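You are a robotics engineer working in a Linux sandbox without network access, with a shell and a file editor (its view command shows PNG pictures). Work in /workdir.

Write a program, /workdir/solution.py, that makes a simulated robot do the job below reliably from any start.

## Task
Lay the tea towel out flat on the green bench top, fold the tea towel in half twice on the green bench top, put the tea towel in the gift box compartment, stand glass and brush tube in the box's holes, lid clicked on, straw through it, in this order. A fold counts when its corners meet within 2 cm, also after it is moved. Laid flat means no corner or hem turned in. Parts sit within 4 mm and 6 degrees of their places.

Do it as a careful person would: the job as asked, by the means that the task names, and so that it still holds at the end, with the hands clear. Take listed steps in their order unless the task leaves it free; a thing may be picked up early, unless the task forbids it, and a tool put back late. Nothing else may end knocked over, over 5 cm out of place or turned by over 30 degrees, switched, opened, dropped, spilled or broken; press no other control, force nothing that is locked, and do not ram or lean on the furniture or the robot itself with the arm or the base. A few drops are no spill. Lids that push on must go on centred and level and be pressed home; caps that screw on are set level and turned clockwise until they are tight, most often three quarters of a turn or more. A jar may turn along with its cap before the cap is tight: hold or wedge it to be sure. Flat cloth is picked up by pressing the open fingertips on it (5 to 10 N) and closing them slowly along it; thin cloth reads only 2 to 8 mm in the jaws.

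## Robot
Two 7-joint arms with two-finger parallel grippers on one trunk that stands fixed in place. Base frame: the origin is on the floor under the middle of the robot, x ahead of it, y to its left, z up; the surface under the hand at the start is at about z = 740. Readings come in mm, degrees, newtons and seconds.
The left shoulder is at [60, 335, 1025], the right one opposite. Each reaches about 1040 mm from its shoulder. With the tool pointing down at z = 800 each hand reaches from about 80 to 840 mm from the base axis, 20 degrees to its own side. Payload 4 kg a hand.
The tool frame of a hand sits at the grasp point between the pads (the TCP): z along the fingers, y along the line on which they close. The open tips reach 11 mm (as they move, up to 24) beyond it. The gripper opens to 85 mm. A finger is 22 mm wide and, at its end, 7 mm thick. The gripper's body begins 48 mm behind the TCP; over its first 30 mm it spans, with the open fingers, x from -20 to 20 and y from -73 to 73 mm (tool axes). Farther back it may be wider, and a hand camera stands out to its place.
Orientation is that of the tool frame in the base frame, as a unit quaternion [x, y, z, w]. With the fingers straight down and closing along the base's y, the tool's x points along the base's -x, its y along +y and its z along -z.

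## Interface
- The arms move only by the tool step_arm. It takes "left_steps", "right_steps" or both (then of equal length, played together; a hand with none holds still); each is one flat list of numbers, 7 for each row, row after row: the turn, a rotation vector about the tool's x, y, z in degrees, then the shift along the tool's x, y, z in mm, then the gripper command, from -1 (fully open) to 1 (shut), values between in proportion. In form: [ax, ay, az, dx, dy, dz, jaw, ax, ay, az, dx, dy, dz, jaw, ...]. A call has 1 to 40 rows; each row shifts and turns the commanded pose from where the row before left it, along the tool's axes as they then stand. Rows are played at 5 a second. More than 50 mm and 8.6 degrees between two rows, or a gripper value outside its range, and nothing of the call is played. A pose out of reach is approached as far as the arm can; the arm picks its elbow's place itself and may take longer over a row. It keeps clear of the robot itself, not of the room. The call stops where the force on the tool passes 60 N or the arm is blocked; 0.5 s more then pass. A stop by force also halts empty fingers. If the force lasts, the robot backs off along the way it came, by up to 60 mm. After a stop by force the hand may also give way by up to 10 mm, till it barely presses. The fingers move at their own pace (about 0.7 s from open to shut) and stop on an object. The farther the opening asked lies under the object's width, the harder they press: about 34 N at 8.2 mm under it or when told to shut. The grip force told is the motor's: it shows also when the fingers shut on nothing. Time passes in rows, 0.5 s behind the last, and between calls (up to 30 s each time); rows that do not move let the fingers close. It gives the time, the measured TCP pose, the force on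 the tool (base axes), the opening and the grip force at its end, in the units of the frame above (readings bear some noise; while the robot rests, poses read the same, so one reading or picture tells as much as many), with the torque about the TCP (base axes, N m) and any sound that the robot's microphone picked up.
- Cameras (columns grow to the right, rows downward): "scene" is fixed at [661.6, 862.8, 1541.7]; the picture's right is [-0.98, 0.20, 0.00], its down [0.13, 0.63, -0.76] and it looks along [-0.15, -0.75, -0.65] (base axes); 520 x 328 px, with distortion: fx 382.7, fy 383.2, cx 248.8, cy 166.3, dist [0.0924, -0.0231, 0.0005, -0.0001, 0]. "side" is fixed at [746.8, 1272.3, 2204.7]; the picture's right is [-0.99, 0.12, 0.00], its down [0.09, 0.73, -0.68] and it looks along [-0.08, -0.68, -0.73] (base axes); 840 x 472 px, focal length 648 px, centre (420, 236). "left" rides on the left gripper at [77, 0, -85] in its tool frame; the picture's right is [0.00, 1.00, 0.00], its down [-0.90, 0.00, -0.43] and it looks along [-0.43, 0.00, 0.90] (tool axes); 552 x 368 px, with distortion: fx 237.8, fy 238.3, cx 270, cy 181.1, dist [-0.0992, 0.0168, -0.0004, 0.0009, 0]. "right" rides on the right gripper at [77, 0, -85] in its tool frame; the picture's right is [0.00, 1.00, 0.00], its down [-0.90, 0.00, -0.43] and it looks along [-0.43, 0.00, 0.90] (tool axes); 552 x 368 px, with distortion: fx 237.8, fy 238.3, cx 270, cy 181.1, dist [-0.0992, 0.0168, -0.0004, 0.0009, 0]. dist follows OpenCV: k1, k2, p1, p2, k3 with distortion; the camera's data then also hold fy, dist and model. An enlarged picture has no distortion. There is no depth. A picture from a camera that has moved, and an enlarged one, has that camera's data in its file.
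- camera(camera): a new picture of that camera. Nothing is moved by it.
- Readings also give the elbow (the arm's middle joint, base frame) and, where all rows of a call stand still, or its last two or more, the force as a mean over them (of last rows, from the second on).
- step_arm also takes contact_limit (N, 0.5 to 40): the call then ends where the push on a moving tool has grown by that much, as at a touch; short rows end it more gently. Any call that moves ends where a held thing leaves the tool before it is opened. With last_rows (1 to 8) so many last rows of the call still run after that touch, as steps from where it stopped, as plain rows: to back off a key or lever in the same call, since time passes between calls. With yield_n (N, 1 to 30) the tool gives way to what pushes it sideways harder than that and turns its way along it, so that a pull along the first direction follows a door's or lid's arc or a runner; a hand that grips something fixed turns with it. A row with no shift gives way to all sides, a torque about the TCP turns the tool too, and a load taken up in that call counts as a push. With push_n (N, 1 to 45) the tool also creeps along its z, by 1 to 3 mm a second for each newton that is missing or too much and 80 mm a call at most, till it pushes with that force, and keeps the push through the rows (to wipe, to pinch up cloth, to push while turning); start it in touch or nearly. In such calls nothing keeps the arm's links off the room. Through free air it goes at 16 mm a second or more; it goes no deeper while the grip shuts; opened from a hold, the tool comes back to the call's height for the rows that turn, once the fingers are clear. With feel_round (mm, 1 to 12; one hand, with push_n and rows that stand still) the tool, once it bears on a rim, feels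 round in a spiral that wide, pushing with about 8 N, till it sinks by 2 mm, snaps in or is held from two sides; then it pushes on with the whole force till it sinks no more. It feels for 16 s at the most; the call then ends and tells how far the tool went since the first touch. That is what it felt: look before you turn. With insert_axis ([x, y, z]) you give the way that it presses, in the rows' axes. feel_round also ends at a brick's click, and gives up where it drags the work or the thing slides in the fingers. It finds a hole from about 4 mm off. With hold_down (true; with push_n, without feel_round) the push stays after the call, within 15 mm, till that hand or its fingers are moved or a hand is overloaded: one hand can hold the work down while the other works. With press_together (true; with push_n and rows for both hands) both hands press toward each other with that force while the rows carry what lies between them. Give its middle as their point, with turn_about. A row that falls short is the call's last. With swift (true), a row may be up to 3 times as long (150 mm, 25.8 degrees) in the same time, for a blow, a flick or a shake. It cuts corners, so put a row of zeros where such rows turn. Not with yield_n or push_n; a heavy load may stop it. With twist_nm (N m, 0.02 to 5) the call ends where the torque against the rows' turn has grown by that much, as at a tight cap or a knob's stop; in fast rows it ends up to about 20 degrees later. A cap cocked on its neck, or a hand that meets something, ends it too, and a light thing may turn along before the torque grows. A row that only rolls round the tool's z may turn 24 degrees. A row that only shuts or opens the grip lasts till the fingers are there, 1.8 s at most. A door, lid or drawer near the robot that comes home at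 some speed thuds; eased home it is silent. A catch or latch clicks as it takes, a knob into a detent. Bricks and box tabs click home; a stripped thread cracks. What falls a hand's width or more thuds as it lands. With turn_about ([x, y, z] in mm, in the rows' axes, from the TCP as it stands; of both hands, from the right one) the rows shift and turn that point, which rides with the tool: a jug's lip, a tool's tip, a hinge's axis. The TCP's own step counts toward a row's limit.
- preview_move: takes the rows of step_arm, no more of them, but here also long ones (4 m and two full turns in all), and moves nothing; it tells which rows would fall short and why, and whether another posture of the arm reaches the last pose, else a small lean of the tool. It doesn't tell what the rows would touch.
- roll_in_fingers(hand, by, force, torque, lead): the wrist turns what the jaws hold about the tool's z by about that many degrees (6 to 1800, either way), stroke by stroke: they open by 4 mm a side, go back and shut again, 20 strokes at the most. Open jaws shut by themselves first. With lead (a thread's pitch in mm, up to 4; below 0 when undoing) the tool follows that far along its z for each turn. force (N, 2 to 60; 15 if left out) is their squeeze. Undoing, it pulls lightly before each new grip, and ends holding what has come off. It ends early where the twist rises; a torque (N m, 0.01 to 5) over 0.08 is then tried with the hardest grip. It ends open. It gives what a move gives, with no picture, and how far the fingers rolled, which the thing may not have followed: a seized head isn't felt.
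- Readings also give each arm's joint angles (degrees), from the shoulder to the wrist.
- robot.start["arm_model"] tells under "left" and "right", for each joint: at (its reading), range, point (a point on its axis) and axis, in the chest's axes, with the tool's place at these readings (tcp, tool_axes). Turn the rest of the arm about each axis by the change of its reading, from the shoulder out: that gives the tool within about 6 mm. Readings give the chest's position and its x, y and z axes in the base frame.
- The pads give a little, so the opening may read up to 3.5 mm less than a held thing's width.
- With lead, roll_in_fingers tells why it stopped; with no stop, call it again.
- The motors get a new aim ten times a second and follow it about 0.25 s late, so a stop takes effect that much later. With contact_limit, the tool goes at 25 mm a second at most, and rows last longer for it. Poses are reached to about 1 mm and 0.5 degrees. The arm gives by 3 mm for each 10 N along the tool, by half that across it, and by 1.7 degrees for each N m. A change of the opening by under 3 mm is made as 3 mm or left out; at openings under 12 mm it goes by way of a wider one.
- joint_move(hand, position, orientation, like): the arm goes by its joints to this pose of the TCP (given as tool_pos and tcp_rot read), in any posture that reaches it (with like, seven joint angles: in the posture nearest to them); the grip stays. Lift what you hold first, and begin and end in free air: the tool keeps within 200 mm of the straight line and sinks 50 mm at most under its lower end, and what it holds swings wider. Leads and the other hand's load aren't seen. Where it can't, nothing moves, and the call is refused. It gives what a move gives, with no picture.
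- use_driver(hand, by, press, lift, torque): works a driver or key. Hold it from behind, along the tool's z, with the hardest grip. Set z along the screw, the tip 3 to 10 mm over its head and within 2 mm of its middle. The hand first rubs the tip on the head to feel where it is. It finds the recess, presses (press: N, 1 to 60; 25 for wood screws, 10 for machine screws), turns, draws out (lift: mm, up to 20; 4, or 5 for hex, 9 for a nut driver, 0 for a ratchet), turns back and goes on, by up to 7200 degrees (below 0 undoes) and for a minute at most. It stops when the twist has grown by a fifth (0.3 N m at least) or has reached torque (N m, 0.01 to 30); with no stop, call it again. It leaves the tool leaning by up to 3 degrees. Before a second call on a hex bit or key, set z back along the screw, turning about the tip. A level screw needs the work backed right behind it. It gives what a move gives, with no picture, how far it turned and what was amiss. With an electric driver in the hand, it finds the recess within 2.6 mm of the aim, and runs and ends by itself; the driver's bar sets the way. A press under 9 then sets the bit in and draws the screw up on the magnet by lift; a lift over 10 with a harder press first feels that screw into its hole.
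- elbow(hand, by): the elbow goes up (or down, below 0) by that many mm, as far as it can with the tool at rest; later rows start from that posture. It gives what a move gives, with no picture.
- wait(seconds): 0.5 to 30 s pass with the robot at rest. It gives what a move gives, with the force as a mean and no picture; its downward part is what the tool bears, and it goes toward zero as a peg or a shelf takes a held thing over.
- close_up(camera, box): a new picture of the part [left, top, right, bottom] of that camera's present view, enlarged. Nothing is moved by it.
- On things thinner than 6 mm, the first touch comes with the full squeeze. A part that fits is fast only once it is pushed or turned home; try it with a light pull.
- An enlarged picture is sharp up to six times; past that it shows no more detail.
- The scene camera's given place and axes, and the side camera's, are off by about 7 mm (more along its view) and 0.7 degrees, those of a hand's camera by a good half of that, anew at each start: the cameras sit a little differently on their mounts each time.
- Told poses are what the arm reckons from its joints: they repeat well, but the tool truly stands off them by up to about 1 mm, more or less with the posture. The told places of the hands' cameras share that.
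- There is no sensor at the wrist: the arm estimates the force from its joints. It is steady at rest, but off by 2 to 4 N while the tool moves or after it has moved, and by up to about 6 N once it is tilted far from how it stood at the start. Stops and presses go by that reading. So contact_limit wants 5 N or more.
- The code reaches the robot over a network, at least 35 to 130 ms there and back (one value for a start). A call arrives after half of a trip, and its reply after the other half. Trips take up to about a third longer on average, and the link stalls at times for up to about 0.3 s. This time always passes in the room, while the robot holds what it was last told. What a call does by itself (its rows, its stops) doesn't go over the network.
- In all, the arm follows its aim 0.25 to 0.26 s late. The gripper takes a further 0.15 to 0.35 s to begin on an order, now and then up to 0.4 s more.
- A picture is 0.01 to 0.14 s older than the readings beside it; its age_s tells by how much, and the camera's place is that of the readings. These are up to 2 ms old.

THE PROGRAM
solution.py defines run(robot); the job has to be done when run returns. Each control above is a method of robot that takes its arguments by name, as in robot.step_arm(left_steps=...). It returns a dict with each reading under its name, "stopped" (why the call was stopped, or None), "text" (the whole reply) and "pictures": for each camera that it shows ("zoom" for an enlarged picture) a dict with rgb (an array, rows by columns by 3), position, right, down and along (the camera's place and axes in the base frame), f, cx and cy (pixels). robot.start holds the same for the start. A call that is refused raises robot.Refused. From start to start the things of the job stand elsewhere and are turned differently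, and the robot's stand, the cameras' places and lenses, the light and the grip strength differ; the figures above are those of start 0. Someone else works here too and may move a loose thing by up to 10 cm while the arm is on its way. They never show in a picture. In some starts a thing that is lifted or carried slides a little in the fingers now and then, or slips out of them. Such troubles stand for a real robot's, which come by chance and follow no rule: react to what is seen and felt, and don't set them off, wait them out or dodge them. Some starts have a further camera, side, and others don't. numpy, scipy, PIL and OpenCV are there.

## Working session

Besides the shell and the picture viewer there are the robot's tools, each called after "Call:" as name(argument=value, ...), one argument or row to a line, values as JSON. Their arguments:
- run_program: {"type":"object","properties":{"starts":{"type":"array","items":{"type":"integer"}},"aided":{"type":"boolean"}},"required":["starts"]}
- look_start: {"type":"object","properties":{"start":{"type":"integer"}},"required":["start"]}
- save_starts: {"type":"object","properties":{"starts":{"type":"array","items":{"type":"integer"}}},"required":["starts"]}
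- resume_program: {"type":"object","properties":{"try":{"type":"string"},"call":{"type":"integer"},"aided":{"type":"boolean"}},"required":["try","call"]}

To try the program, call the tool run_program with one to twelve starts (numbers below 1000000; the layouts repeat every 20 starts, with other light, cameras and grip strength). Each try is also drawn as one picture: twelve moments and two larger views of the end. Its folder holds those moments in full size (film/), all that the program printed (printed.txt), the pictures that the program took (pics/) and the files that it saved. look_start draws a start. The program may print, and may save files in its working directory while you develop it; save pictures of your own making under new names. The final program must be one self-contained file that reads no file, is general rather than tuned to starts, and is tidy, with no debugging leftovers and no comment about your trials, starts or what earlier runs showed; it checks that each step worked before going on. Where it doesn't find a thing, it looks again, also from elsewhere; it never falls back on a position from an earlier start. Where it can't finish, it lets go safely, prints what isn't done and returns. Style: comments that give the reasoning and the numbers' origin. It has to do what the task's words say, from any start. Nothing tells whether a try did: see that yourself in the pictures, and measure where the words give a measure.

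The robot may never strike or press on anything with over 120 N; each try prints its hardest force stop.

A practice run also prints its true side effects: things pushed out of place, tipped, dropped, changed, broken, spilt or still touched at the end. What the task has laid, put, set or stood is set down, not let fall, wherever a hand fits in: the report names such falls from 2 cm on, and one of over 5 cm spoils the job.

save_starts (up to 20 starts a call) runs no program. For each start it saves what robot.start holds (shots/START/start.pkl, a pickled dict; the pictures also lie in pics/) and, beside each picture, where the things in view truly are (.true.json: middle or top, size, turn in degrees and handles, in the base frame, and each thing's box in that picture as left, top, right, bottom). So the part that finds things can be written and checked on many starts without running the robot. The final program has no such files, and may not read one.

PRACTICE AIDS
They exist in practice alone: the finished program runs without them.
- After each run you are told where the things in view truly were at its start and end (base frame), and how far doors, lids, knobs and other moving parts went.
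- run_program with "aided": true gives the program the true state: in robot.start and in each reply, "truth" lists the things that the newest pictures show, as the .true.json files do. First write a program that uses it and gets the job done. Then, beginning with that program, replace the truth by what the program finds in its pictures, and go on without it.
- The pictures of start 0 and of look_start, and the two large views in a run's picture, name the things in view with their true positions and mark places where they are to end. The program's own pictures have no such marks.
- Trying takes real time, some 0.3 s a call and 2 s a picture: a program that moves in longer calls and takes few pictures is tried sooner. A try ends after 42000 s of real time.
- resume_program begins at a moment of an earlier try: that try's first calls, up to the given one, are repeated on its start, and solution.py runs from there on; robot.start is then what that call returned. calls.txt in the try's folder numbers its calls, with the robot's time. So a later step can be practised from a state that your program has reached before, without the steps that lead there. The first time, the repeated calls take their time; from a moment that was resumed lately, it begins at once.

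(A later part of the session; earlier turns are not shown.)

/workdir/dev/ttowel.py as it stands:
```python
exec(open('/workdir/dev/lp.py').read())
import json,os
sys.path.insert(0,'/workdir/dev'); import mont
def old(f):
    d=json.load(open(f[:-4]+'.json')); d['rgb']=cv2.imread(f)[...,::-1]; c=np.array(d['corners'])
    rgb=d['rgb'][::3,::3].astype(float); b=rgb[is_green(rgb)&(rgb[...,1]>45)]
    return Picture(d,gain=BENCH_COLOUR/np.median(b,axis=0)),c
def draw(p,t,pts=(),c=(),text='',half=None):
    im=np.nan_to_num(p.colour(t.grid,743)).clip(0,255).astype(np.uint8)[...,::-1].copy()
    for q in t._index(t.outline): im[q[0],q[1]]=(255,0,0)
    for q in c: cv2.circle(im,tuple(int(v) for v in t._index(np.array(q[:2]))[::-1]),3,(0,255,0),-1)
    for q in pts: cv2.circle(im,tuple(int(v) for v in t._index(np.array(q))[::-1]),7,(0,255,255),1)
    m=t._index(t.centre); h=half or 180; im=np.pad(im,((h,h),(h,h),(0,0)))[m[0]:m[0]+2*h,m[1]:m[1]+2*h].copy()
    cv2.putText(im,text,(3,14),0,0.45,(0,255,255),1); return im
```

```bash
cd /workdir; cat f/a_head.py f/b_picture.py f/c_arms.py f/f_towel.py f/i_job.py f/t_run.py f/t_lay.py
```

```text
"""Pack a gift box: flatten and twice fold a tea towel, then stand glass, brush tube, lid and straw."""
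import re
from collections import namedtuple

import cv2
import numpy as np
from scipy.optimize import least_squares
from scipy.spatial.transform import Rotation

BENCH = 740.0
SHOULDER = {'left': np.array([60., 335., 1025.]), 'right': np.array([60., -335., 1025.])}
HANDS = ('left', 'right')
KEEP = np.nan  # in an aim: leave this value as it is


class Failed(Exception):
    """A step did not work."""


# ---------------------------------------------------------------- plane geometry

def unit(v):
    v = np.asarray(v, float)
    return v / (np.linalg.norm(v) + 1e-9)


def length(v):
    return float(np.linalg.norm(v))


def toward(angle):
    """Unit vector(s) of a heading in degrees."""
    return np.stack([np.cos(np.radians(angle)), np.sin(np.radians(angle))], -1)


def heading(v):
    return float(np.degrees(np.arctan2(v[1], v[0])))


def left_of(v):
    return np.array([-v[1], v[0]])


def turned(v, angle):
    c, s = toward(angle)
    return np.array([c * v[0] - s * v[1], s * v[0] + c * v[1]])


def nearest(angle, to, period=360):
    """The angle, changed by whole periods so that it comes nearest to another."""
    return to + (angle - to + period / 2) % period - period / 2


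import time, pickle, traceback  #DBG
T0 = time.time(); CFG = {}; NSHOT = [0]  #DBG
def log(*a):  #DBG
    open('log.txt', 'a').write(' '.join(str(np.round(x, 1).tolist()) if isinstance(x, (np.ndarray, float)) else str(x) for x in a) + '\n')  #DBG
# ---------------------------------------------------------------- pictures

class Picture:
    """One camera picture with its geometry. mount is the camera's shift (mm) and turn (degrees)
    against its told place, in its own axes."""

    def __init__(self, data, mount=np.zeros(6), gain=np.ones(3)):
        self.data = data
        self.rgb = data['rgb'].astype(np.float32) * np.float32(gain) if 'rgb' in data else None
        told = np.array([data['right'], data['down'], data['along']], float)
        self.position = np.array(data['position'], float) + mount[:3] @ told
        self.axes = Rotation.from_rotvec(mount[3:], degrees=True).as_matrix() @ told
        self.focal = np.array([data['f'], data.get('fy', data['f'])])
        self.centre = np.array([data['cx'], data['cy']])
        self.dist = np.array(data.get('dist', np.zeros(5)), float)

    def _bend(self, q):
        k1, k2, p1, p2, _ = self.dist
        x, y = q[..., 0], q[..., 1]
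        r2 = x * x + y * y
        g = 1 + k1 * r2 + k2 * r2 * r2
        return np.stack([x * g + 2 * p1 * x * y + p2 * (r2 + 2 * x * x),
                         y * g + p1 * (r2 + 2 * y * y) + 2 * p2 * x * y], -1)

    def pixel(self, xy, z):
        """Where points at height z show; points behind or far beside the view land off the picture."""
        xy = np.asarray(xy, float)
        d = (np.concatenate([xy, np.broadcast_to(z, xy.shape[:-1])[..., None]], -1) - self.position) @ self.axes.T
        q = np.clip(d[..., :2] / np.maximum(d[..., 2:], 1e-3), -3, 3)
        return self.centre + self.focal * self._bend(q)

    def place(self, pixel, z):
        """The points at height z that show at these pixels."""
        seen = (np.asarray(pixel, float) - self.centre) / self.focal
        q = seen
        for _ in range(8):
            q = q + seen - self._bend(q)
        ray = q @ self.axes[:2] + self.axes[2]
        return self.position[:2] + ray[..., :2] * ((z - self.position[2]) / ray[..., 2:])

    def colour(self, xy, z):
        """Colours on a 2D array of points at height z; NaN outside the picture."""
        uv = (self.pixel(xy, z) - 0.5).astype(np.float32)
        return cv2.remap(self.rgb, uv[..., 0], uv[..., 1], cv2.INTER_LINEAR, borderValue=(np.nan,) * 3)

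    def circle(self, near, z, radius, search, line=0.0):
        """Finds a level circle within search mm of near: an edge, or a dark line that many mm wide.
        Gives its centre, the share of its round that was seen, its radius and the points seen."""
        step = max(0.25, (self.position[2] - z) / self.focal[0] / 2)
        smooth = max(2 * step, 0.6)

        def strength(centres, radii, angles):
            rays = toward(angles)[:, None, :]
            at = lambda more: self.colour((centres[:, None, None, :] + rays * (radii + more)[:, None])
                                          .reshape(len(centres), -1, 2), z)
            if line:
                inside = (at(-line / 3) + at(0) + at(line / 3)) / 3
                s = (np.minimum(at(-line - smooth / 2), at(line + smooth / 2)) - inside).mean(-1)
            else:
                s = np.linalg.norm(at(smooth) - at(-smooth), axis=-1)
            return np.nan_to_num(s).clip(0).reshape(len(centres), len(angles), len(radii))

        # The votes saturate, so that a whole faint circle beats a part of a strong one.
        span = np.arange(-search, search + 0.01, smooth)
        grid = np.stack(np.meshgrid(span, span), -1).reshape(-1, 2)[:32000] + near
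        votes = np.tanh(strength(grid, np.array([radius]), np.arange(0, 360, 10.)) / 25).mean((1, 2))
        centre, size = grid[np.argmax(votes)], radius
        angles = np.arange(0, 360, 5.)
        for band in (2.5 * smooth, 2 * smooth):
            radii = size + np.linspace(-band, band, 21)
            s = strength(centre[None], radii, angles)[0]
            top = s.argmax(1)
            good = (s.max(1) > 10) & (top > 0) & (top < 20)
            if good.sum() < 15:
                return centre, 0.0, size, None
            weight = (s - 0.7 * s.max(1, keepdims=True)).clip(0) * (abs(np.arange(21) - top[:, None]) < 6) + 1e-9
            points = (centre + toward(angles) * (weight @ radii / weight.sum(1))[:, None])[good]
            miss = lambda p: np.linalg.norm(points - p[:2], axis=1) - p[2]
            fit = least_squares(lambda p: np.r_[miss(p), 0.5 * (p[2] - radius)], [*centre, size],
                                loss='cauchy', f_scale=0.3 * smooth).x
            centre, size = fit[:2], fit[2]
        on = abs(miss(fit)) < 0.8 * smooth
        return centre, on.sum() / len(angles), size, points[on]


# ---------------------------------------------------------------- arms
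# An aim is [x, y, z, yaw, lean x, lean y, opening]: the TCP, the hand's turn about the vertical
# (its camera then lies toward yaw + 180), the way and angle by which the fingers point off the
# vertical, and the opening. Yaws do not wrap: the left wrist turns through about 60..330 degrees,
# the right one through -330..-60.

CAMERA = np.array([77., 0., -85.])  # in the tool frame
CAMERA_TILT = 25.5  # a hand leaned by this much toward its camera's side looks straight down
WRIST_BACK = 309.5  # from the TCP to the wrist's centre, by the arm model
WRIST_REACH = 710.0  # shoulder to wrist: 735 with the elbow straight, less a reserve


def orientation(yaw, lean_x=0., lean_y=0.):
    return (Rotation.from_rotvec([lean_y, -lean_x, 0], degrees=True)
            * Rotation.from_euler('z', yaw, degrees=True) * Rotation.from_quat([0, 1, 0, 0]))


def finger_axis(lean):
    angle = np.radians(np.linalg.norm(lean, axis=-1, keepdims=True))
    return np.concatenate([np.radians(lean) * np.sinc(angle / np.pi), -np.cos(angle)], -1)


def tip_length(opening):
    """How far the fingertips reach beyond the TCP: 24 shut and 11 open, as they swing on 57 mm links."""
    return 24 - 57.15 + np.sqrt(57.15 ** 2 - (opening / 2 - 5.5) ** 2)


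def lean_to_reach(hand, point, lean=(0., 0.), way=None, reach=WRIST_REACH):
    """The lean, increased along way (away from the shoulder if None) until the point is in reach."""
    way = unit(np.asarray(point[:2]) - SHOULDER[hand][:2] if way is None else way)
    leans = np.asarray(lean) + np.arange(0, 60, 0.5)[:, None] * way
    needs = np.linalg.norm(point - WRIST_BACK * finger_axis(leans) - SHOULDER[hand], axis=1)
    return leans[int(np.argmin(np.maximum(needs, reach)))]


def raised(hand, aim, z):
    point = np.r_[aim[:2], max(aim[2], z)]
    return np.r_[point, aim[3], lean_to_reach(hand, point, aim[4:6], reach=715), aim[6]]


def view_aim(xy, z, yaw, tilt=CAMERA_TILT, opening=85.):
    """The aim that puts the hand's camera at xy, z."""
    lean = -tilt * toward(yaw)
    return np.array([*(np.array([*xy, z]) - orientation(yaw, *lean).apply(CAMERA)), yaw, *lean, opening])


class Arms:
    """Plays paths of aims as rows of step_arm."""

    def __init__(self, robot):
        self.robot, self.state = robot, robot.start
        self.aim, self.heard, self.lost_at = {}, '', None
        for hand in HANDS:
            # The last joint's angle, counted from the forearm's heading, tells on which turn the yaw is.
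            roll = (180 - self.state[hand + '_joint angles'][6]) * (1 if hand == 'left' else -1)
            yaw = heading(self.position(hand) - self.state[hand + '_elbow']) + roll
            self.aim[hand] = np.array([0, 0, 0, yaw, 0, 0, self.opening(hand)], float)
            self._aim_as_measured(hand)

    def position(self, hand):
        return np.array(self.state[hand + '_tool_pos'], float)

    def rotation(self, hand):
        return Rotation.from_quat(self.state[hand + '_tcp_rot'])

    def opening(self, hand):
        return self.state[hand + '_gripper_width']

    def force(self, hand):
        return np.array(self.state[hand + '_wrist_force'], float)

    def tip(self, hand):
        return self.position(hand) + self.rotation(hand).apply([0, 0, tip_length(self.aim[hand][6])])

    def shifted(self, hand, dx=0., dy=0., dz=0., opening=KEEP):
        return np.array([*(self.aim[hand][:3] + [dx, dy, dz]), *self.aim[hand][3:6], opening])

    def lifted(self, hand, z):
        """The present aim, raised to the height z at least; the hand leans further if the reach asks for it."""
        return raised(hand, self.aim[hand], z)

    def _aim_as_measured(self, hand):
        down = self.rotation(hand).apply([0, 0, 1])
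        lean = unit(down[:2]) * np.degrees(np.arccos(min(1, -down[2])))
        yaw = 180 - (orientation(180, *lean).inv() * self.rotation(hand)).as_rotvec(degrees=True)[2]
        self.aim[hand] = np.array([*self.position(hand), nearest(yaw, self.aim[hand][3]), *lean, self.aim[hand][6]])

    def _rows(self, paths, speed):
        """Cuts the paths into rows of at most speed mm and 8 degrees; the hands reach their aims together."""
        rows = {hand: [self.aim[hand]] for hand in paths}
        for k in range(max(map(len, paths.values()))):
            steps = {hand: np.nan_to_num(path[min(k, len(path) - 1)] - rows[hand][-1]) for hand, path in paths.items()}
            pace = speed[k] if np.ndim(speed) else speed
            # On a leaned hand, changes of yaw and lean partly add up.
            turn = max(np.sqrt(s[3:6] @ s[3:6] + abs(s[3]) * length(s[4:6])) for s in steps.values())
            count = int(np.ceil(max(1, turn / 8, *(length(s[:3]) / pace for s in steps.values())) - 1e-6))
            for hand, step in steps.items():
                start = rows[hand][-1]
                rows[hand] += [start + step * (i + 1) / count for i in range(count)]
        return {hand: aims[1:] for hand, aims in rows.items()}

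    def _play(self, rows, **options):
        for hand, aims in rows.items():
            steps = []
            for aim in aims:
                into_tool = orientation(*self.aim[hand][3:6]).inv()
                steps += [*(into_tool * orientation(*aim[3:6])).as_rotvec(degrees=True),
                          *into_tool.apply(aim[:3] - self.aim[hand][:3]), np.clip(1 - aim[6] / 42.5, -1, 1)]
                self.aim[hand] = aim.copy()
            options[hand + '_steps'] = [float(s) for s in steps]
        self.state = self.robot.step_arm(**options)
        self.heard += str(self.state.get('heard', ''))
        if self.state['stopped'] and 'as much as was asked' not in self.state['stopped']: log('  STOP', self.state['stopped'][:150])  #DBG
        extra = [l for l in self.state['text'].split('\n') if l and not l.startswith(('left_', 'right_', 'time_s', 'chest', 'truth', 'left joints', 'right joints', 'stopped in', 'stops so far'))]  #DBG
        if extra: log('  TEXT', ' | '.join(extra)[:300])  #DBG
        return self.state['stopped']

    def _error(self, hands):
        return max(length(self.position(hand) - self.aim[hand][:3]) for hand in hands)

    def home(self, hand):
        """Brings an empty hand high over the bench, and its arm into the plain posture."""
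        side = 1 if hand == 'left' else -1
        self.move(may_stop=True, **{hand: [self.lifted(hand, 950), [480, 335 * side, 1100, 180 * side, 0, 0, KEEP]]})
        try:
            self.state = self.robot.joint_move(hand=hand, position=[480, 335 * side, 1100], like=[0, 25, 0, 80, 0, 75, 0],
                                               orientation=orientation(180).as_quat().tolist())
        except self.robot.Refused:
            log('  HOME REFUSED')  #DBG
            return
        self.aim[hand][3] = 180 * side
        self._aim_as_measured(hand)
        log('  HOME', hand, self.state[hand + '_joint angles'])  #DBG

    def unwind(self, hand):
        """Near the trunk the shoulder or the wrist may swing over into its mirror posture, in which joints
        soon meet their ends. This brings the arm of an empty hand back from there."""
        joints = self.state[hand + '_joint angles']
        if joints[1] < -25 or max(abs(joints[2]), abs(joints[4])) > 125:
            log('  UNWIND', hand, joints)  #DBG
            self.home(hand)

    def move(self, speed=45, rest=0, keep=False, may_stop=False, left=None, right=None, **options):
        """Moves through the aims of one hand or both and rests for so many rows. With keep, the next move
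        goes on from the commanded pose, which keeps up a press; else from the measured one, which
        takes up the arm's error. Gives the reason of a stop; without may_stop, a stop is a failure."""
        paths = {hand: np.atleast_2d(np.array(path, float))
                 for hand, path in zip(HANDS, (left, right)) if path is not None}
        rows = {hand: aims + aims[-1:] * rest for hand, aims in self._rows(paths, speed).items()}
        stop = None
        while not stop and any(rows.values()):
            part = {hand: aims[:40] for hand, aims in rows.items()}
            stop, done = self._play(part, **options), 40
            if stop:
                row = re.search(r'row (\d+)', stop)
                done = int(row.group(1)) if row else 1
                for hand, aims in part.items():
                    self.aim[hand][[3, 6]] = aims[min(max(done, 1), len(aims)) - 1][[3, 6]]
                    self._aim_as_measured(hand)
            elif not options and self._error(part) > 14:  # the arm may only be late, as when its elbow swings
                log('  SHORT', [(h, self.position(h), self.aim[h].round(), self.state[h + '_joint angles']) for h in part])  #DBG
                stop = self._play({hand: aims[-1:] * 5 for hand, aims in part.items()})
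                keep = keep and self._error(part) < 14
                stop = stop or ('the arm does not reach its aim' if self._error(part) > 25 else None)
            rows = {hand: aims[done:] for hand, aims in rows.items()}
            if stop and 'left the tool' in stop:
                # Also told when cloth merely shifts in the jaws: go on, the callers check their grips.
                stop, self.lost_at = None, self.position('left')[:2]
                if any(rows.values()):
                    rows = self._rows({hand: np.array(aims) for hand, aims in rows.items()}, 49)
        if stop or not (keep or 'contact_limit' in options):
            for hand in paths:
                self._aim_as_measured(hand)
        if stop and not may_stop:
            raise Failed(stop)
        return stop


# ---------------------------------------------------------------- seeing the towel
# The towel is white with red stripes, a double one along each long hem and a single one along each
# short hem. Its size is as measured when it lies flat.

LONG, SHORT = 435., 290.
CLOTH_TOP = BENCH + 3


def is_cloth(rgb):
    return (ratios(rgb)[0] > 0.87) & (rgb[..., 0] > 85)


def is_red(rgb):
    r, b, _ = ratios(rgb)
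    return (r > 1.4) & (b > 0.8)


def bench_edge(picture):
    """The x of the bench's near edge to the left of the robot, where dark floor turns into green; or None."""
    grid = square(np.array([270., 660.]), 130, 0.5)[::-1]
    colours = picture.colour(grid, BENCH)
    green = is_green(colours) & (colours[..., 1] > 0.75 * BENCH_COLOUR[1])
    floor = ~green & (colours[..., 0] < 90)
    steps = cv2.blur(green.astype(np.float32), (1, 21), anchor=(0, 0)) * cv2.blur(floor.astype(np.float32), (1, 21), anchor=(0, 20))
    found = grid[steps.argmax(0), 0, 0][steps.max(0) > 0.7]
    return float(np.median(found)) if len(found) > 60 else None


class Towel:
    """The towel as one picture shows it: the bright patch with the most red in it, laid on a grid."""
    STEP = 1.5

    def __init__(self, picture, centre, nearest_x, box=None, z=CLOTH_TOP):
        self.grid = square(np.asarray(centre, float), 390, self.STEP)
        colours = picture.colour(self.grid, z)
        bright = (is_cloth(colours) & (self.grid[..., 0] > nearest_x)).astype(np.uint8)
        if box:  # as white as the towel: blot out its foot and its rim
            both = np.vstack([box.corners, picture.place(picture.pixel(box.corners, BOX_RIM), z)])
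            hull = cv2.convexHull(np.int32(self._index(both)[:, ::-1]))
            cv2.polylines(cv2.fillConvexPoly(bright, hull, 0), [hull], True, 0, 12)
        bright = cv2.morphologyEx(bright, cv2.MORPH_CLOSE, np.ones((3, 3)))
        count, labels = cv2.connectedComponents(bright)
        reds = np.bincount(labels[is_red(colours)], minlength=count + 1)[1:]
        self.seen = reds.max() * self.STEP ** 2 > 300
        if not self.seen:
            return
        border = max(cv2.findContours((labels == 1 + reds.argmax()).astype(np.uint8), cv2.RETR_EXTERNAL,
                                      cv2.CHAIN_APPROX_NONE)[0], key=len)
        self.cloth = cv2.fillPoly(np.zeros_like(bright), [border], 1) > 0
        self.white = self.cloth & (colours[..., 1] > 0.72 * np.nanmedian(colours[self.cloth][:, 1])) & (ratios(colours)[0] < 1.15)
        self.red = self.cloth & is_red(colours)
        self.outline = self.grid[border[:, 0, 1], border[:, 0, 0]]
        self.whole = not np.isnan(colours[cv2.dilate(self.cloth.astype(np.uint8), np.ones((7, 7))) > 0]).any()
        self.area = self.cloth.sum() * self.STEP ** 2
        self.centre, self.axis, self.long, self.wide = rectangle(self.outline)

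    def _index(self, points):
        return np.round((self.grid[0, 0] - points) / self.STEP).astype(int)

    def _cloth_round(self, point, radius):
        points = self.grid[self.cloth]
        return points[np.linalg.norm(points - point, axis=1) < radius]

    def farthest(self, way):
        return self.outline[np.argmax(self.outline @ way)]

    def tongue(self, allowed):
        """The allowed point of the outline that is most likely a free corner: a sharp one, and best
        one at which the stripes cross."""
        disc = np.linalg.norm(square(0, 60, self.STEP), axis=-1) < 60
        share = cv2.filter2D(self.cloth.astype(np.float32), -1, disc / disc.sum(), borderType=cv2.BORDER_CONSTANT)
        blunt, tips = share[tuple(self._index(self.outline).T)] + ~allowed(self.outline), []
        for _ in range(6):
            tip = self.outline[blunt.argmin()]
            tips.append((blunt.min() - 0.1 * (330 < self.corner_patch(tip) < 650), *tip))
            blunt[np.linalg.norm(self.outline - tip, axis=1) < 40] = 2
        self.tips = tips  #DBG
        return np.array(min(tips)[1:])

    def pointing(self, tip):
        return unit(tip - self._cloth_round(tip, 60).mean(0))

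    def corners(self, along):
        """For a rectangular outline whose length lies about along: the corners at its rear end, right and
        left, then those at its front end, left and right."""
        axis = self.axis * np.sign(self.axis @ along)
        return np.array([self.farthest(a * axis + b * left_of(axis)) for a, b in ((-1, -1), (-1, 1), (1, 1), (1, -1))])

    def frame(self, along):
        """The corners of the rectangle round it, in the same order."""
        return corners_of(self.centre, self.axis * np.sign(self.axis @ along), self.long, self.wide)[[0, 1, 3, 2]]

    def stripes_slant(self, angle):
        """From -1 to 1: how far the stripes, which cross at right angles, are turned to the left of a heading."""
        along_x, along_y = np.gradient(cv2.GaussianBlur(self.red.astype(np.float32), (0, 0), 1.2))
        return np.average(np.sin(4 * (np.arctan2(along_y, along_x) - np.radians(angle))), weights=np.hypot(along_x, along_y))

    def corner_patch(self, corner):
        """The area of the white patch that the stripes cut off at a corner. It shrinks if the corner is
        turned in, and it is lost if the stripes do not cross there."""
        _, labels, stats, middles = cv2.connectedComponentsWithStats(self.white.astype(np.uint8), connectivity=4)
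        areas = stats[:, cv2.CC_STAT_AREA] * self.STEP ** 2
        near = np.linalg.norm(middles[:, ::-1] - self._index(corner), axis=1) * self.STEP < 22
        return float(max(areas[near & (areas < 900)], default=0))


# ---------------------------------------------------------------- the job

def prepare(arms, eyes):
    """Finds box and tray and learns both cameras' mounts, once more if something was moved meanwhile."""
    box, tray = survey(arms, eyes)
    for hand in HANDS:
        for attempt in range(3):
            if attempt:
                box, tray = survey(arms, eyes)
            if hand == 'right':
                arms.move(left=[420, 450, 1080, 180, 0, 0, 85])
            if eyes.calibrate(hand, tray.centre):
                break
    arms.move(right=PARKED)
    return box, tray


def let_go(arms):
    """After a failure: sets down whatever a hand still holds, and lifts both hands clear."""
    for hand in HANDS:
        if arms.aim[hand][6] == 0 and arms.opening(hand) > 0.9:
            arms.move(speed=10, contact_limit=8, may_stop=True, **{hand: arms.shifted(hand, dz=BENCH + 25 - arms.aim[hand][2])})
        arms.move(speed=20, may_stop=True, **{hand: [arms.shifted(hand, opening=min(85, arms.opening(hand) + 25)), arms.lifted(hand, 1000)]})


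def run(robot):
    arms = Arms(robot)
    eyes = Eyes(arms)
    todo = ['the towel, folded twice, in the box', 'the glass in its hole', 'the brush tube in its hole',
            'the lid on the glass', 'the straw through the lid']
    try:
        pack_towel(arms, eyes, *prepare(arms, eyes))
        log('TOWEL DONE', arms.state['time_s'], 'real', round(time.time() - T0))  #DBG
        todo.pop(0)
        box, tray = survey(arms, eyes)
        glass = stand(arms, eyes, GLASS_PART, tray, box.big)
        todo.pop(0)
        stand(arms, eyes, TUBE_PART, tray, box.small)
        todo.pop(0)
        lid = click_lid_on(arms, eyes, tray, glass)
        todo.pop(0)
        stand(arms, eyes, STRAW_PART, tray, lid)
        print('The gift box is packed.')
        log('DONE', arms.state['time_s'], 'real', round(time.time() - T0)); CFG['tag'] = 'final'; arms.move(left=view_aim(box.compartment, 1200, 180)); eyes.wide(); c = np.array(eyes.fresh['tea towel']['own_corners']); log('FINAL', round(max(length(a - b) for a in c for b in c)))  #DBG
    except (Failed, robot.Refused) as error:
        log('LOST', traceback.format_exc())  #DBG
        print('Stopped, as %s. Not done: %s.' % (error, '; '.join(todo)))
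        let_go(arms)
CFG.update(budget=1000)
_run = run
def run(robot):
    try: _run(robot)
    except Exception: log('CRASH', traceback.format_exc())
CFG.update(budget=800)
_run = run
def run(robot):
    k = int(abs(robot.start['left_tool_pos'][0]) * 10); CFG.update(n=k % 12, odd=k // 12 % 2)
    try: _run(robot)
    except Exception: log('CRASH', traceback.format_exc())
```

```bash
cd /workdir; cat dev/rounds.py; cat dev/ed.py; cat dev/showl.py; cat dev/showc.py; python3 dev/rounds.py 038 | head -150
```

```text
import sys,re,glob,ast,numpy as np
R=[]
for d in sorted(sum([glob.glob(f'/workdir/runs/{r}_start*') for r in sys.argv[1].split(',')],[])):
    L=open(d+'/log.txt').read().split('\n'); true=None; cur=None; start=var=lng=None
    for i,l in enumerate(L):
        if l.startswith('LOOK'): shot=int(l.split()[1])
        if l.startswith('     true'): true=np.array(ast.literal_eval(l[10:l.index(' open')]))
        if l.startswith('START'): start=l.split()[1]; cur=None
        if l.startswith('LONG'): lng=int(l.split()[1]); cur=None
        if l.startswith('SLANT'): sl=float(l.split()[1])
        if l.startswith('VAR'): var=l[4:].replace(' ','')
        if l.startswith('THIRD'):
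            c=np.array(ast.literal_eval(l[6:l.index(']')+1])); k=int(np.argmin(np.linalg.norm(true[:,:2]-c,axis=1)))
            cur=dict(run=d.split('start')[1],shot=shot,start=start,L=lng,var=var,ear=k%2,sl=sl,off=int(np.linalg.norm(true[k,:2]-c)),st=[],pull=[],fail=''); R.append(cur)
        if cur and l.startswith('STROKE'): cur['pull'].append(int(l.split()[1]))
        if cur and l.startswith('FAILED'): cur['fail']+=l[7:40]
        if cur and l.startswith('STATE'):
            a=[ast.literal_eval(x) for x in re.findall(r'\[[^]]*\]',l)]; w=l.split(); share=float(w[1]); skew=int(w[w.index('skew')+1])
            ok=share>=0.97 and min(a[0])>340 and min(a[1][0],a[1][2])>278 and abs(skew)<20
            cur['st'].append(dict(ok=ok,p=a[0],s=a[1],skew=skew,z=a[2],share=share,shot=shot))
if __name__=='__main__':
    for r in sorted(R,key=lambda r:(r['sl']>=0.07,r['ear'],r['run'],r['shot'])):
        s=r['st']; last=s[-1] if s else None
        print(r['run'],'#%d'%r['shot'],r['start'][:2],r['L'],r['var'],'ear' if r['ear'] else 'bk','S',r['sl'],'off',r['off'],''.join('+' if x['ok'] else '-' for x in s),r['pull'][:1],last and (last['p'],last['skew'],last['z']),r['fail'])
def sub(f,a,b,n=1):
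    s=open(f).read(); assert s.count(a)>=1,(f,a[:60]); assert n!=1 or s.count(a)==1,(f,a[:60],s.count(a)); open(f,'w').write(s.replace(a,b))
def cut(f,a,b,new):
    s=open(f).read(); i=s.index(a); j=s.index(b,i) if b else len(s); open(f,'w').write(s[:i]+new+s[j:])
exec(open('/workdir/dev/ttowel.py').read())
# usage: showl.py out cols files...  : top views with outline and true corners
ims=[]
for f in sys.argv[3:]:
    p,d=load(f); tr=d['truth'].get('tea towel'); c=np.array(tr['own_corners']) if tr else []
    import os; cen=np.array(eval(os.environ.get("CEN","[480.,540.]")),float)
    g=square(cen,330,1.5); im=np.nan_to_num(p.colour(g,743)).clip(0,255).astype(np.uint8)[...,::-1].copy()
    ix=lambda q:tuple(int(v) for v in np.round((g[0,0]-np.array(q[:2]))/1.5)[::-1])
    for q in c: cv2.circle(im,ix(q),4,(0,255,0),1)
    cv2.putText(im,f.split('start')[1][:-4],(3,14),0,0.45,(0,255,255),1); ims.append(im)
n=int(sys.argv[2]); ims+=[np.zeros_like(ims[0])]*(-len(ims)%n)
cv2.imwrite(sys.argv[1],np.vstack([np.hstack(ims[i:i+n]) for i in range(0,len(ims),n)]))
exec(open('/workdir/dev/ttowel.py').read())
# usage: showc.py out cols half  file:cornerrule ... (rule: fl fr nl nr)
ims=[]; half=float(sys.argv[3])
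for a in sys.argv[4:]:
    f,rule=a.split(':'); p,d=load(f); c=np.array(d['truth']['tea towel']['own_corners'])
    w=np.array([1 if rule[0]=='f' else -1, 1 if rule[1]=='l' else -1]); k=c[np.argmax(c[:,:2]@w)]
    g=square(k[:2]-w*half*0.4,half,half/150); im=np.nan_to_num(p.colour(g,743)).clip(0,255).astype(np.uint8)[...,::-1].copy()
    ix=lambda q:tuple(int(v) for v in np.round((g[0,0]-np.array(q[:2]))/(half/150))[::-1])
    cv2.circle(im,ix(p.place(p.pixel(k[:2],k[2]),743)),4,(0,255,0),1)
    cv2.putText(im,f.split('start')[1][:-4]+' z%d'%(k[2]-740),(3,14),0,0.45,(0,255,255),1); ims.append(im)
n=int(sys.argv[2]); ims+=[np.zeros_like(ims[0])]*(-len(ims)%n)
cv2.imwrite(sys.argv[1],np.vstack([np.hstack(ims[i:i+n]) for i in range(0,len(ims),n)]))
506 #27 RF 452 32(45,0) bk S -0.2 off 11 -- [22] ([555, 492, 411, 175], 1, [1, 10, 1, 1]) 
514 #30 RF 451 55(38,20) bk S -0.3 off 15 - [] ([272, 490, 0, 0], 41, [1, 3, 1, 1]) 
514 #45 RF 480 55(30,30) bk S -0.2 off 39 -- [22] ([344, 459, 207, 9], -8, [1, 17, 1, 3]) 
514 #49 to 475 32(45,0) bk S -0.2 off 4  [] None the towel does not lie flat ['lay
500 #28 RF 493 55(38,20) ear S -0.4 off 1 +++ [0] ([522, 542, 533, 522], 5, [9, 1, 1, 10]) 
500 #33 RF 484 32(30,30) ear S -0.4 off 1 -++ [22] ([528, 416, 434, 526], 15, [1, 13, 19, 2]) 
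500 #38 RF 448 32(45,0) ear S -0.4 off 4 - [] ([4, 598, 544, 243], -27, [1, 2, 1, 1]) 
501 #15 to 498 55(30,30) ear S -0.4 off 19 --- [22] ([555, 443, 477, 297], 21, [9, 1, 1, 1]) 
501 #24 to 491 32(38,20) ear S -0.2 off 1 - [] ([27, 272, 549, 121], -18, [17, 1, 3, 22]) 
501 #27 to 494 55(30,30) ear S -0.4 off 0 --+ [0] ([445, 483, 562, 441], 16, [1, 1, 1, 1]) 
501 #32 to 488 55(45,0) ear S -0.2 off 1 +++ [22] ([567, 468, 423, 531], 14, [1, 1, 1, 1]) 
501 #38 to 499 32(38,20) ear S -0.4 off 1 -++ [0] ([429, 522, 571, 432], 15, [1, 1, 4, 1]) 
501 #43 to 504 32(30,30) ear S -0.2 off 16 +-- [22] ([544, 461, 425, 299], 16, [1, 3, 1, 1]) 
501 #49 to 497 55(45,0) ear S -0.4 off 1 - [0] ([112, 540, 508, 454], 19, [2, 1, 1, 1]) the towel does not lie flat ['lay
503 #13 to 498 32(30,30) ear S -0.5 off 0 +++ [22] ([450, 519, 481, 450], 14, [1, 13, 1, 1]) 
503 #18 to 489 55(45,0) ear S -0.4 off 3 -++ [0] ([515, 483, 470, 562], 13, [6, 1, 1, 5]) 
507 #15 to 460 55(45,0) ear S -0.3 off 0 --+ [0] ([456, 463, 468, 542], 13, [8, 4, 6, 1]) 
507 #30 to 496 32(38,20) ear S -0.3 off 10 --- [0] ([477, 9, 510, 180], 33, [5, 27, 8, 1]) 
507 #36 to 509 32(30,30) ear S -0.3 off 24 - [] ([0, 0, 0, 510], -112, [17, 1, 35, 7]) the towel slipped out of the fing
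507 #43 to 498 55(45,0) ear S -0.2 off 1 --- [0] ([522, 252, 495, 535], 26, [5, 20, 9, 1]) 
507 #48 to 509 55(38,20) ear S -0.2 off 5 -- [22] ([443, 564, 531, 380], 28, [16, 1, 6, 18]) 
509 #13 to 498 32(30,30) ear S -0.4 off 36 --- [0] ([472, 497, 533, 148], 38, [11, 1, 1, 1]) 
509 #19 to 505 32(45,0) ear S -0.4 off 0 +++ [22] ([567, 432, 479, 569], 15, [3, 7, 11, 1]) 
509 #27 to 509 55(30,30) ear S -0.2 off 39 -- [22] ([479, 497, 506, 99], 37, [19, 1, 1, 1]) 
509 #31 to 510 32(45,0) ear S -0.4 off 22 --- [0] ([450, 344, 481, 236], 27, [1, 12, 16, 1]) 
509 #37 to 504 32(38,20) ear S -0.4 off 1 --- [22] ([488, 391, 501, 481], 21, [2, 12, 17, 1]) 
509 #42 to 500 55(30,30) ear S -0.4 off 1 --- [0] ([418, 144, 454, 501], 38, [1, 1, 14, 1]) 
509 #51 to 480 32(38,20) ear S -0.4 off 40  [] None the towel does not lie flat ['lay
510 #15 to 503 55(38,20) ear S -0.3 off 1 -++ [22] ([486, 470, 477, 562], 11, [1, 1, 12, 1]) 
510 #21 to 500 32(30,30) ear S -0.4 off 0 -++ [0] ([488, 456, 513, 544], 15, [1, 1, 13, 1]) 
510 #26 to 477 32(45,0) ear S -0.4 off 0 +++ [22] ([517, 461, 488, 524], 11, [1, 1, 12, 1]) 
510 #34 to 482 55(30,30) ear S -0.2 off 0 --+ [22] ([477, 558, 564, 427], 11, [2, 1, 3, 1]) 
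510 #39 RF 503 32(45,0) ear S -0.3 off 2 --+ [0] ([553, 454, 495, 564], 16, [6, 1, 8, 1]) 
511 #32 RF 477 55(45,0) ear S -0.0 off 1 --+ [0] ([429, 582, 531, 402], 14, [6, 1, 1, 1]) 
511 #40 to 482 32(30,30) ear S -0.3 off 19 --- [0] ([501, 474, 456, 270], 22, [4, 1, 2, 1]) 
511 #45 to 491 55(45,0) ear S -0.3 off 17 -++ [22] ([488, 477, 452, 542], 17, [1, 1, 7, 1]) 
512 #13 to 480 55(30,30) ear S -0.7 off 2 - [] ([0, 0, 562, 492], 46, [1, 1, 1, 3]) 
512 #16 RF 473 32(45,0) ear S -0.5 off 18 --- [0] ([533, 501, 454, 175], 26, [1, 1, 2, 1]) 
512 #32 to 503 32(38,20) ear S -0.4 off 20 --- [22] ([517, 580, 580, 195], 17, [6, 1, 8, 1]) 
513 #13 to 496 55(38,20) ear S -0.3 off 33 -- [0] ([490, 470, 472, 78], 36, [3, 1, 8, 1]) 
513 #17 to 515 32(30,30) ear S -0.3 off 36 -- [22] ([522, 472, 441, 101], 30, [9, 1, 2, 1]) 
513 #26 to 485 32(45,0) ear S -0.4 off 1 --+ [0] ([445, 510, 537, 382], 19, [7, 7, 3, 1]) 
513 #35 to 487 55(38,20) ear S -0.5 off 2 -++ [22] ([389, 528, 517, 463], 13, [7, 11, 1, 1]) 
513 #44 to 457 32(45,0) ear S 0.0 off 37 --- [22] ([510, 416, 443, 0], 45, [8, 1, 4, 9]) 
516 #32 RF 481 32(45,0) ear S -0.3 off 1 -++ [22] ([569, 492, 447, 472], 11, [5, 1, 3, 1]) 
516 #37 to 495 32(38,20) ear S -0.2 off 2 -++ [0] ([483, 524, 492, 456], 14, [6, 1, 2, 1]) 
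516 #42 RF 468 55(30,30) ear S -0.3 off 3 --- [22] ([533, 504, 488, 470], 20, [7, 2, 4, 1]) 
516 #47 to 500 55(45,0) ear S -0.4 off 2 --+ [0] ([429, 513, 501, 481], 16, [7, 1, 3, 1]) 
500 #17 to 451 32(38,20) bk S 0.3 off 5 - [] ([447, 544, 74, 184], -7, [1, 3, 1, 1]) 
500 #20 RN 468 32(30,30) bk S 0.3 off 14 +++ [0] ([587, 477, 499, 621], -7, [1, 7, 3, 10]) 
500 #25 to 466 55(45,0) bk S 0.2 off 31 - [] ([42, 445, 504, 189], 9, [2, 1, 2, 1]) 
509 #47 RN 443 55(45,0) bk S 0.3 off 7 -- [22] ([501, 465, 497, 177], 26, [11, 1, 1, 1]) 
510 #31 RN 456 55(38,20) bk S 0.4 off 65 - [] ([0, 265, 569, 200], 6, [3, 1, 1, 5]) 
511 #17 to 472 32(45,0) bk S 0.2 off 2 +++ [22] ([501, 585, 542, 414], -6, [1, 4, 6, 2]) 
511 #22 to 467 32(38,20) bk S 0.3 off 12 -++ [0] ([508, 526, 571, 513], -5, [1, 1, 5, 6]) 
511 #27 RN 477 55(30,30) bk S 0.3 off 12 +++ [22] ([589, 459, 506, 589], -5, [1, 4, 1, 3]) 
516 #17 to 479 32(45,0) bk S 0.2 off 4 +++ [0] ([490, 560, 490, 434], -5, [6, 2, 1, 1]) 
516 #22 RN 487 55(38,20) bk S 0.3 off 2 -++ [22] ([546, 497, 443, 537], -7, [1, 3, 6, 1]) 
516 #27 RN 428 55(30,30) bk S 0.3 off 5 -++ [0] ([459, 648, 524, 477], -7, [1, 9, 1, 3]) 
500 #41 RF 491 55(38,20) ear S 0.4 off 3 --- [22] ([0, 567, 573, 405], -44, [9, 5, 11, 1]) 
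501 #21 to 476 32(45,0) ear S 0.1 off 15 - [] ([281, 459, 0, 319], -189, [14, 14, 2, 2]) 
503 #33 to 491 55(38,20) ear S 0.2 off 3 -- [22] ([540, 542, 144, 477], -20, [12, 2, 23, 7]) 
503 #37 to 474 32(30,30) ear S 0.5 off 3 --- [0] ([76, 519, 92, 400], -48, [22, 1, 21, 7]) 
503 #43 to 506 32(45,0) ear S 0.5 off 7 - [] ([225, 0, 328, 0], 104, [1, 1, 1, 11]) the towel could not be pinched ['
503 #50 to 497 55(38,20) ear S 0.5 off 21 -- [22] ([396, 540, 128, 461], -38, [24, 1, 18, 11]) 
503 #54 to 501 55(30,30) ear S 0.4 off 15 - [0] ([27, 562, 63, 256], -67, [13, 1, 22, 10]) the towel does not lie flat ['lay
506 #13 to 491 32(45,0) ear S 0.5 off 3 --- [0] ([490, 571, 519, 441], -26, [1, 1, 1, 18]) 
506 #18 RN 471 55(38,20) ear S 0.4 off 4 --+ [22] ([429, 470, 486, 569], -18, [5, 3, 1, 1]) 
506 #24 to 495 55(30,30) ear S 0.5 off 40 - [] ([0, 562, 292, 63], -48, [2, 1, 7, 1]) 
506 #31 to 495 32(38,20) ear S 0.3 off 25 -- [0] ([60, 531, 400, 438], -38, [12, 1, 1, 10]) 
506 #36 to 507 55(30,30) ear S 0.3 off 31 -- [22] ([213, 526, 488, 441], -31, [1, 1, 1, 9]) 
506 #41 to 510 55(45,0) ear S 0.3 off 41 --- [0] ([153, 519, 398, 486], -42, [1, 3, 1, 6]) 
506 #47 to 508 32(38,20) ear S 0.3 off 32 - [] ([123, 524, 373, 171], -57, [1, 1, 1, 10]) 
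506 #50 RN 494 32(30,30) ear S 0.3 off 45 -- [0] ([0, 454, 400, 87], -51, [1, 7, 1, 1]) the towel does not lie flat ['lay
509 #24 RF 436 55(38,20) ear S 0.5 off 5 - [] ([29, 425, 103, 103], -107, [1, 1, 9, 9]) 
510 #44 RF 433 32(38,20) ear S 0.5 off 8 - [] ([526, 436, 83, 83], -117, [12, 1, 1, 1]) 
510 #47 to 478 55(30,30) ear S 0.6 off 7 - [] ([490, 427, 0, 193], -156, [9, 8, 8, 8]) 
511 #37 to 483 32(38,20) ear S 0.2 off 15 - [] ([9, 470, 155, 96], -132, [13, 10, 7, 7]) 
511 #50 to 494 55(38,20) ear S 0.2 off 18  [] None the towel does not lie flat ['lay
512 #44 to 478 55(30,30) ear S 0.4 off 13 --- [0] ([481, 526, 159, 409], -20, [16, 1, 17, 2]) 
512 #49 RN 497 55(45,0) ear S 0.3 off 27 - [] ([355, 504, 261, 231], -41, [14, 3, 19, 1]) 
512 #52 RN 496 32(38,20) ear S 0.2 off 18  [] None the towel does not lie flat ['lay
513 #41 to 479 55(30,30) ear S 0.2 off 13 - [] ([99, 526, 0, 317], -140, [14, 6, 1, 1]) 
513 #49 to 494 32(38,20) ear S 0.2 off 35 - [] ([0, 393, 2, 141], -126, [16, 1, 7, 7]) 
513 #52 to 506 55(30,30) ear S 0.2 off 33  [] None the towel does not lie flat ['lay
514 #17 to 450 32(38,20) ear S 0.6 off 3 --- [0] ([474, 492, 470, 119], -19, [1, 9, 1, 1]) 
514 #22 RN 449 32(30,30) ear S 0.5 off 23 - [] ([166, 549, 486, 324], -22, [1, 1, 1, 15]) 
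514 #25 RN 488 55(45,0) ear S 0.4 off 1 --- [0] ([582, 486, 371, 447], -23, [1, 14, 1, 5]) 
514 #33 to 454 32(30,30) ear S 0.2 off 3 --+ [0] ([542, 477, 411, 441], -14, [1, 20, 1, 1]) 
514 #38 RN 505 32(45,0) ear S 0.3 off 24 -- [22] ([216, 499, 544, 490], -26, [1, 1, 1, 16]) 
514 #42 to 497 55(38,20) ear S 0.6 off 24 - [] ([182, 542, 540, 369], -44, [1, 1, 1, 47]) 
```

```bash
cd /workdir; for d in runs/029_start*; do echo $d; grep -E '^(SLANT|FOLD2|BOX|FINAL|FAILED|  carry)' $d/log.txt | cut -c1-170 | tail -6; done
```

```text
runs/029_start402
SLANT -0.2
FOLD2 223 152 patch 571 ['max', 19, 'xy', 16, [[8, -2, 12], [2, -4, 2], [-2, 2, 3], [-8, 2, 1]]]
  carry way -13.1 side 1 yaw 256.9 end [563.4, 110.4]
BOX ['max', 15, 'xy', 10, [[-2, 4, 16], [0, 4, 10], [1, -2, 9], [0, -6, 5]]]
FINAL 15
runs/029_start403
SLANT 0.3
SLANT -0.3
SLANT -0.3
SLANT -0.4
SLANT -0.2
FAILED the towel does not lie flat ['lay_flat']
runs/029_start404
SLANT 0.5
SLANT -0.4
FOLD2 220 151 patch 497 ['max', 23, 'xy', 10, [[6, 2, 5], [0, -6, 22], [-3, 3, 1], [-4, 1, 3]]]
  carry way -13.2 side -1 yaw 76.8 end [575.1, 27.9]
BOX ['max', 17, 'xy', 16, [[-4, 2, 7], [-8, 2, 5], [8, -2, 12], [4, -2, 11]]]
FINAL 18
runs/029_start405
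SLANT -0.3
FAILED the arm does not reach its aim ['lay_flat', 'iron', 'move']
FOLD2 222 149 patch 634 ['max', 15, 'xy', 6, [[-2, 0, 1], [-2, 1, 3], [4, 0, 5], [0, -2, 16]]]
  carry way -36.1 side -1 yaw 53.9 end [513.4, 30.2]
BOX ['max', 14, 'xy', 11, [[2, -5, 13], [4, -2, 13], [-2, 1, 7], [-3, 5, 5]]]
FINAL 13
runs/029_start406
FAILED the arm does not reach its aim ['lay_flat', 'stretch', 'look', 'picture', 'hover', 'move']
FAILED the arm does not reach its aim ['lay_flat', 'stretch', 'look', 'picture', 'hover', 'move']
FAILED the arm does not reach its aim ['lay_flat', 'stretch', 'look', 'picture', 'hover', 'move']
FAILED the arm does not reach its aim ['lay_flat', 'stretch', 'look', 'picture', 'hover', 'move']
FAILED the arm does not reach its aim ['lay_flat', 'stretch', 'look', 'picture', 'hover', 'move']
FAILED the arm does not reach its aim ['lay_flat', 'stretch', 'look', 'picture', 'hover', 'move']
runs/029_start408
SLANT 0.0
SLANT -0.4
FOLD2 222 150 patch 576 ['max', 11, 'xy', 10, [[-1, 1, 8], [-4, 3, 2], [1, -1, 10], [3, -4, 6]]]
  carry way -44.6 side 1 yaw 225.4 end [639.7, 73.4]
BOX ['max', 16, 'xy', 9, [[-2, 1, 16], [0, -5, 5], [0, 1, 20], [2, 4, 15]]]
FINAL 16
runs/029_start410
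SLANT 0.2
FAILED the arm does not reach its aim ['lay_flat', 'iron', 'move']
FOLD2 223 153 patch 616 ['max', 29, 'xy', 16, [[0, 4, 1], [-2, 4, 2], [8, 2, 2], [-4, -10, 26]]]
  carry way -37.5 side -1 yaw 52.5 end [478.3, -116.7]
BOX ['max', 17, 'xy', 14, [[4, -4, 15], [6, -4, 14], [-6, 2, 12], [-5, 6, 5]]]
FINAL 17
runs/029_start413
SLANT -0.4
SLANT -0.3
FOLD2 219 150 patch 504 ['max', 27, 'xy', 14, [[2, 2, 9], [-6, -8, 28], [2, 3, 5], [1, 3, 7]]]
  carry way -48.1 side -1 yaw 41.9 end [518.6, 87.6]
BOX ['max', 13, 'xy', 8, [[0, 1, 12], [-2, 4, 5], [2, -3, 15], [0, -1, 14]]]
FINAL 13
runs/029_start415
SLANT -0.2
FOLD2 220 151 patch 720 ['max', 18, 'xy', 16, [[6, -3, 9], [2, -4, 3], [-1, 2, 2], [-7, 6, 1]]]
  carry way -32.2 side -1 yaw 57.8 end [520.6, 185.9]
BOX ['max', 16, 'xy', 15, [[-6, 0, 7], [-3, -2, 9], [0, 0, 10], [9, 0, 13]]]
FINAL 16
runs/029_start417
SLANT -0.6
FOLD2 217 151 patch 499 ['max', 6, 'xy', 5, [[2, 0, 4], [-1, 2, 3], [0, -2, 6], [-1, 0, 5]]]
  carry way -23.7 side -1 yaw 66.3 end [500.4, 7.2]
BOX ['max', 12, 'xy', 11, [[-1, -4, 9], [3, -4, 10], [-2, 6, 7], [0, 2, 8]]]
FINAL 12
runs/029_start418
SLANT -0.4
FOLD2 220 151 patch 510 ['max', 13, 'xy', 10, [[-2, 1, 2], [-6, 2, 1], [4, 0, 9], [2, -2, 5]]]
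  carry way -11.0 side -1 yaw 79.0 end [500.2, -15.9]
BOX ['max', 18, 'xy', 16, [[2, -2, 11], [7, -2, 14], [-8, 4, 5], [-2, 0, 7]]]
FINAL 17
runs/029_start419
SLANT -0.3
SLANT -0.4
FOLD2 225 153 patch 627 ['max', 25, 'xy', 16, [[8, -2, 20], [5, -4, 18], [-5, 3, 4], [-7, 4, 1]]]
  carry way -31.8 side -1 yaw 58.2 end [514.3, 103.2]
BOX ['max', 23, 'xy', 22, [[-10, 6, 5], [-7, -2, 8], [6, -2, 13], [10, -2, 14]]]
FINAL 23
```

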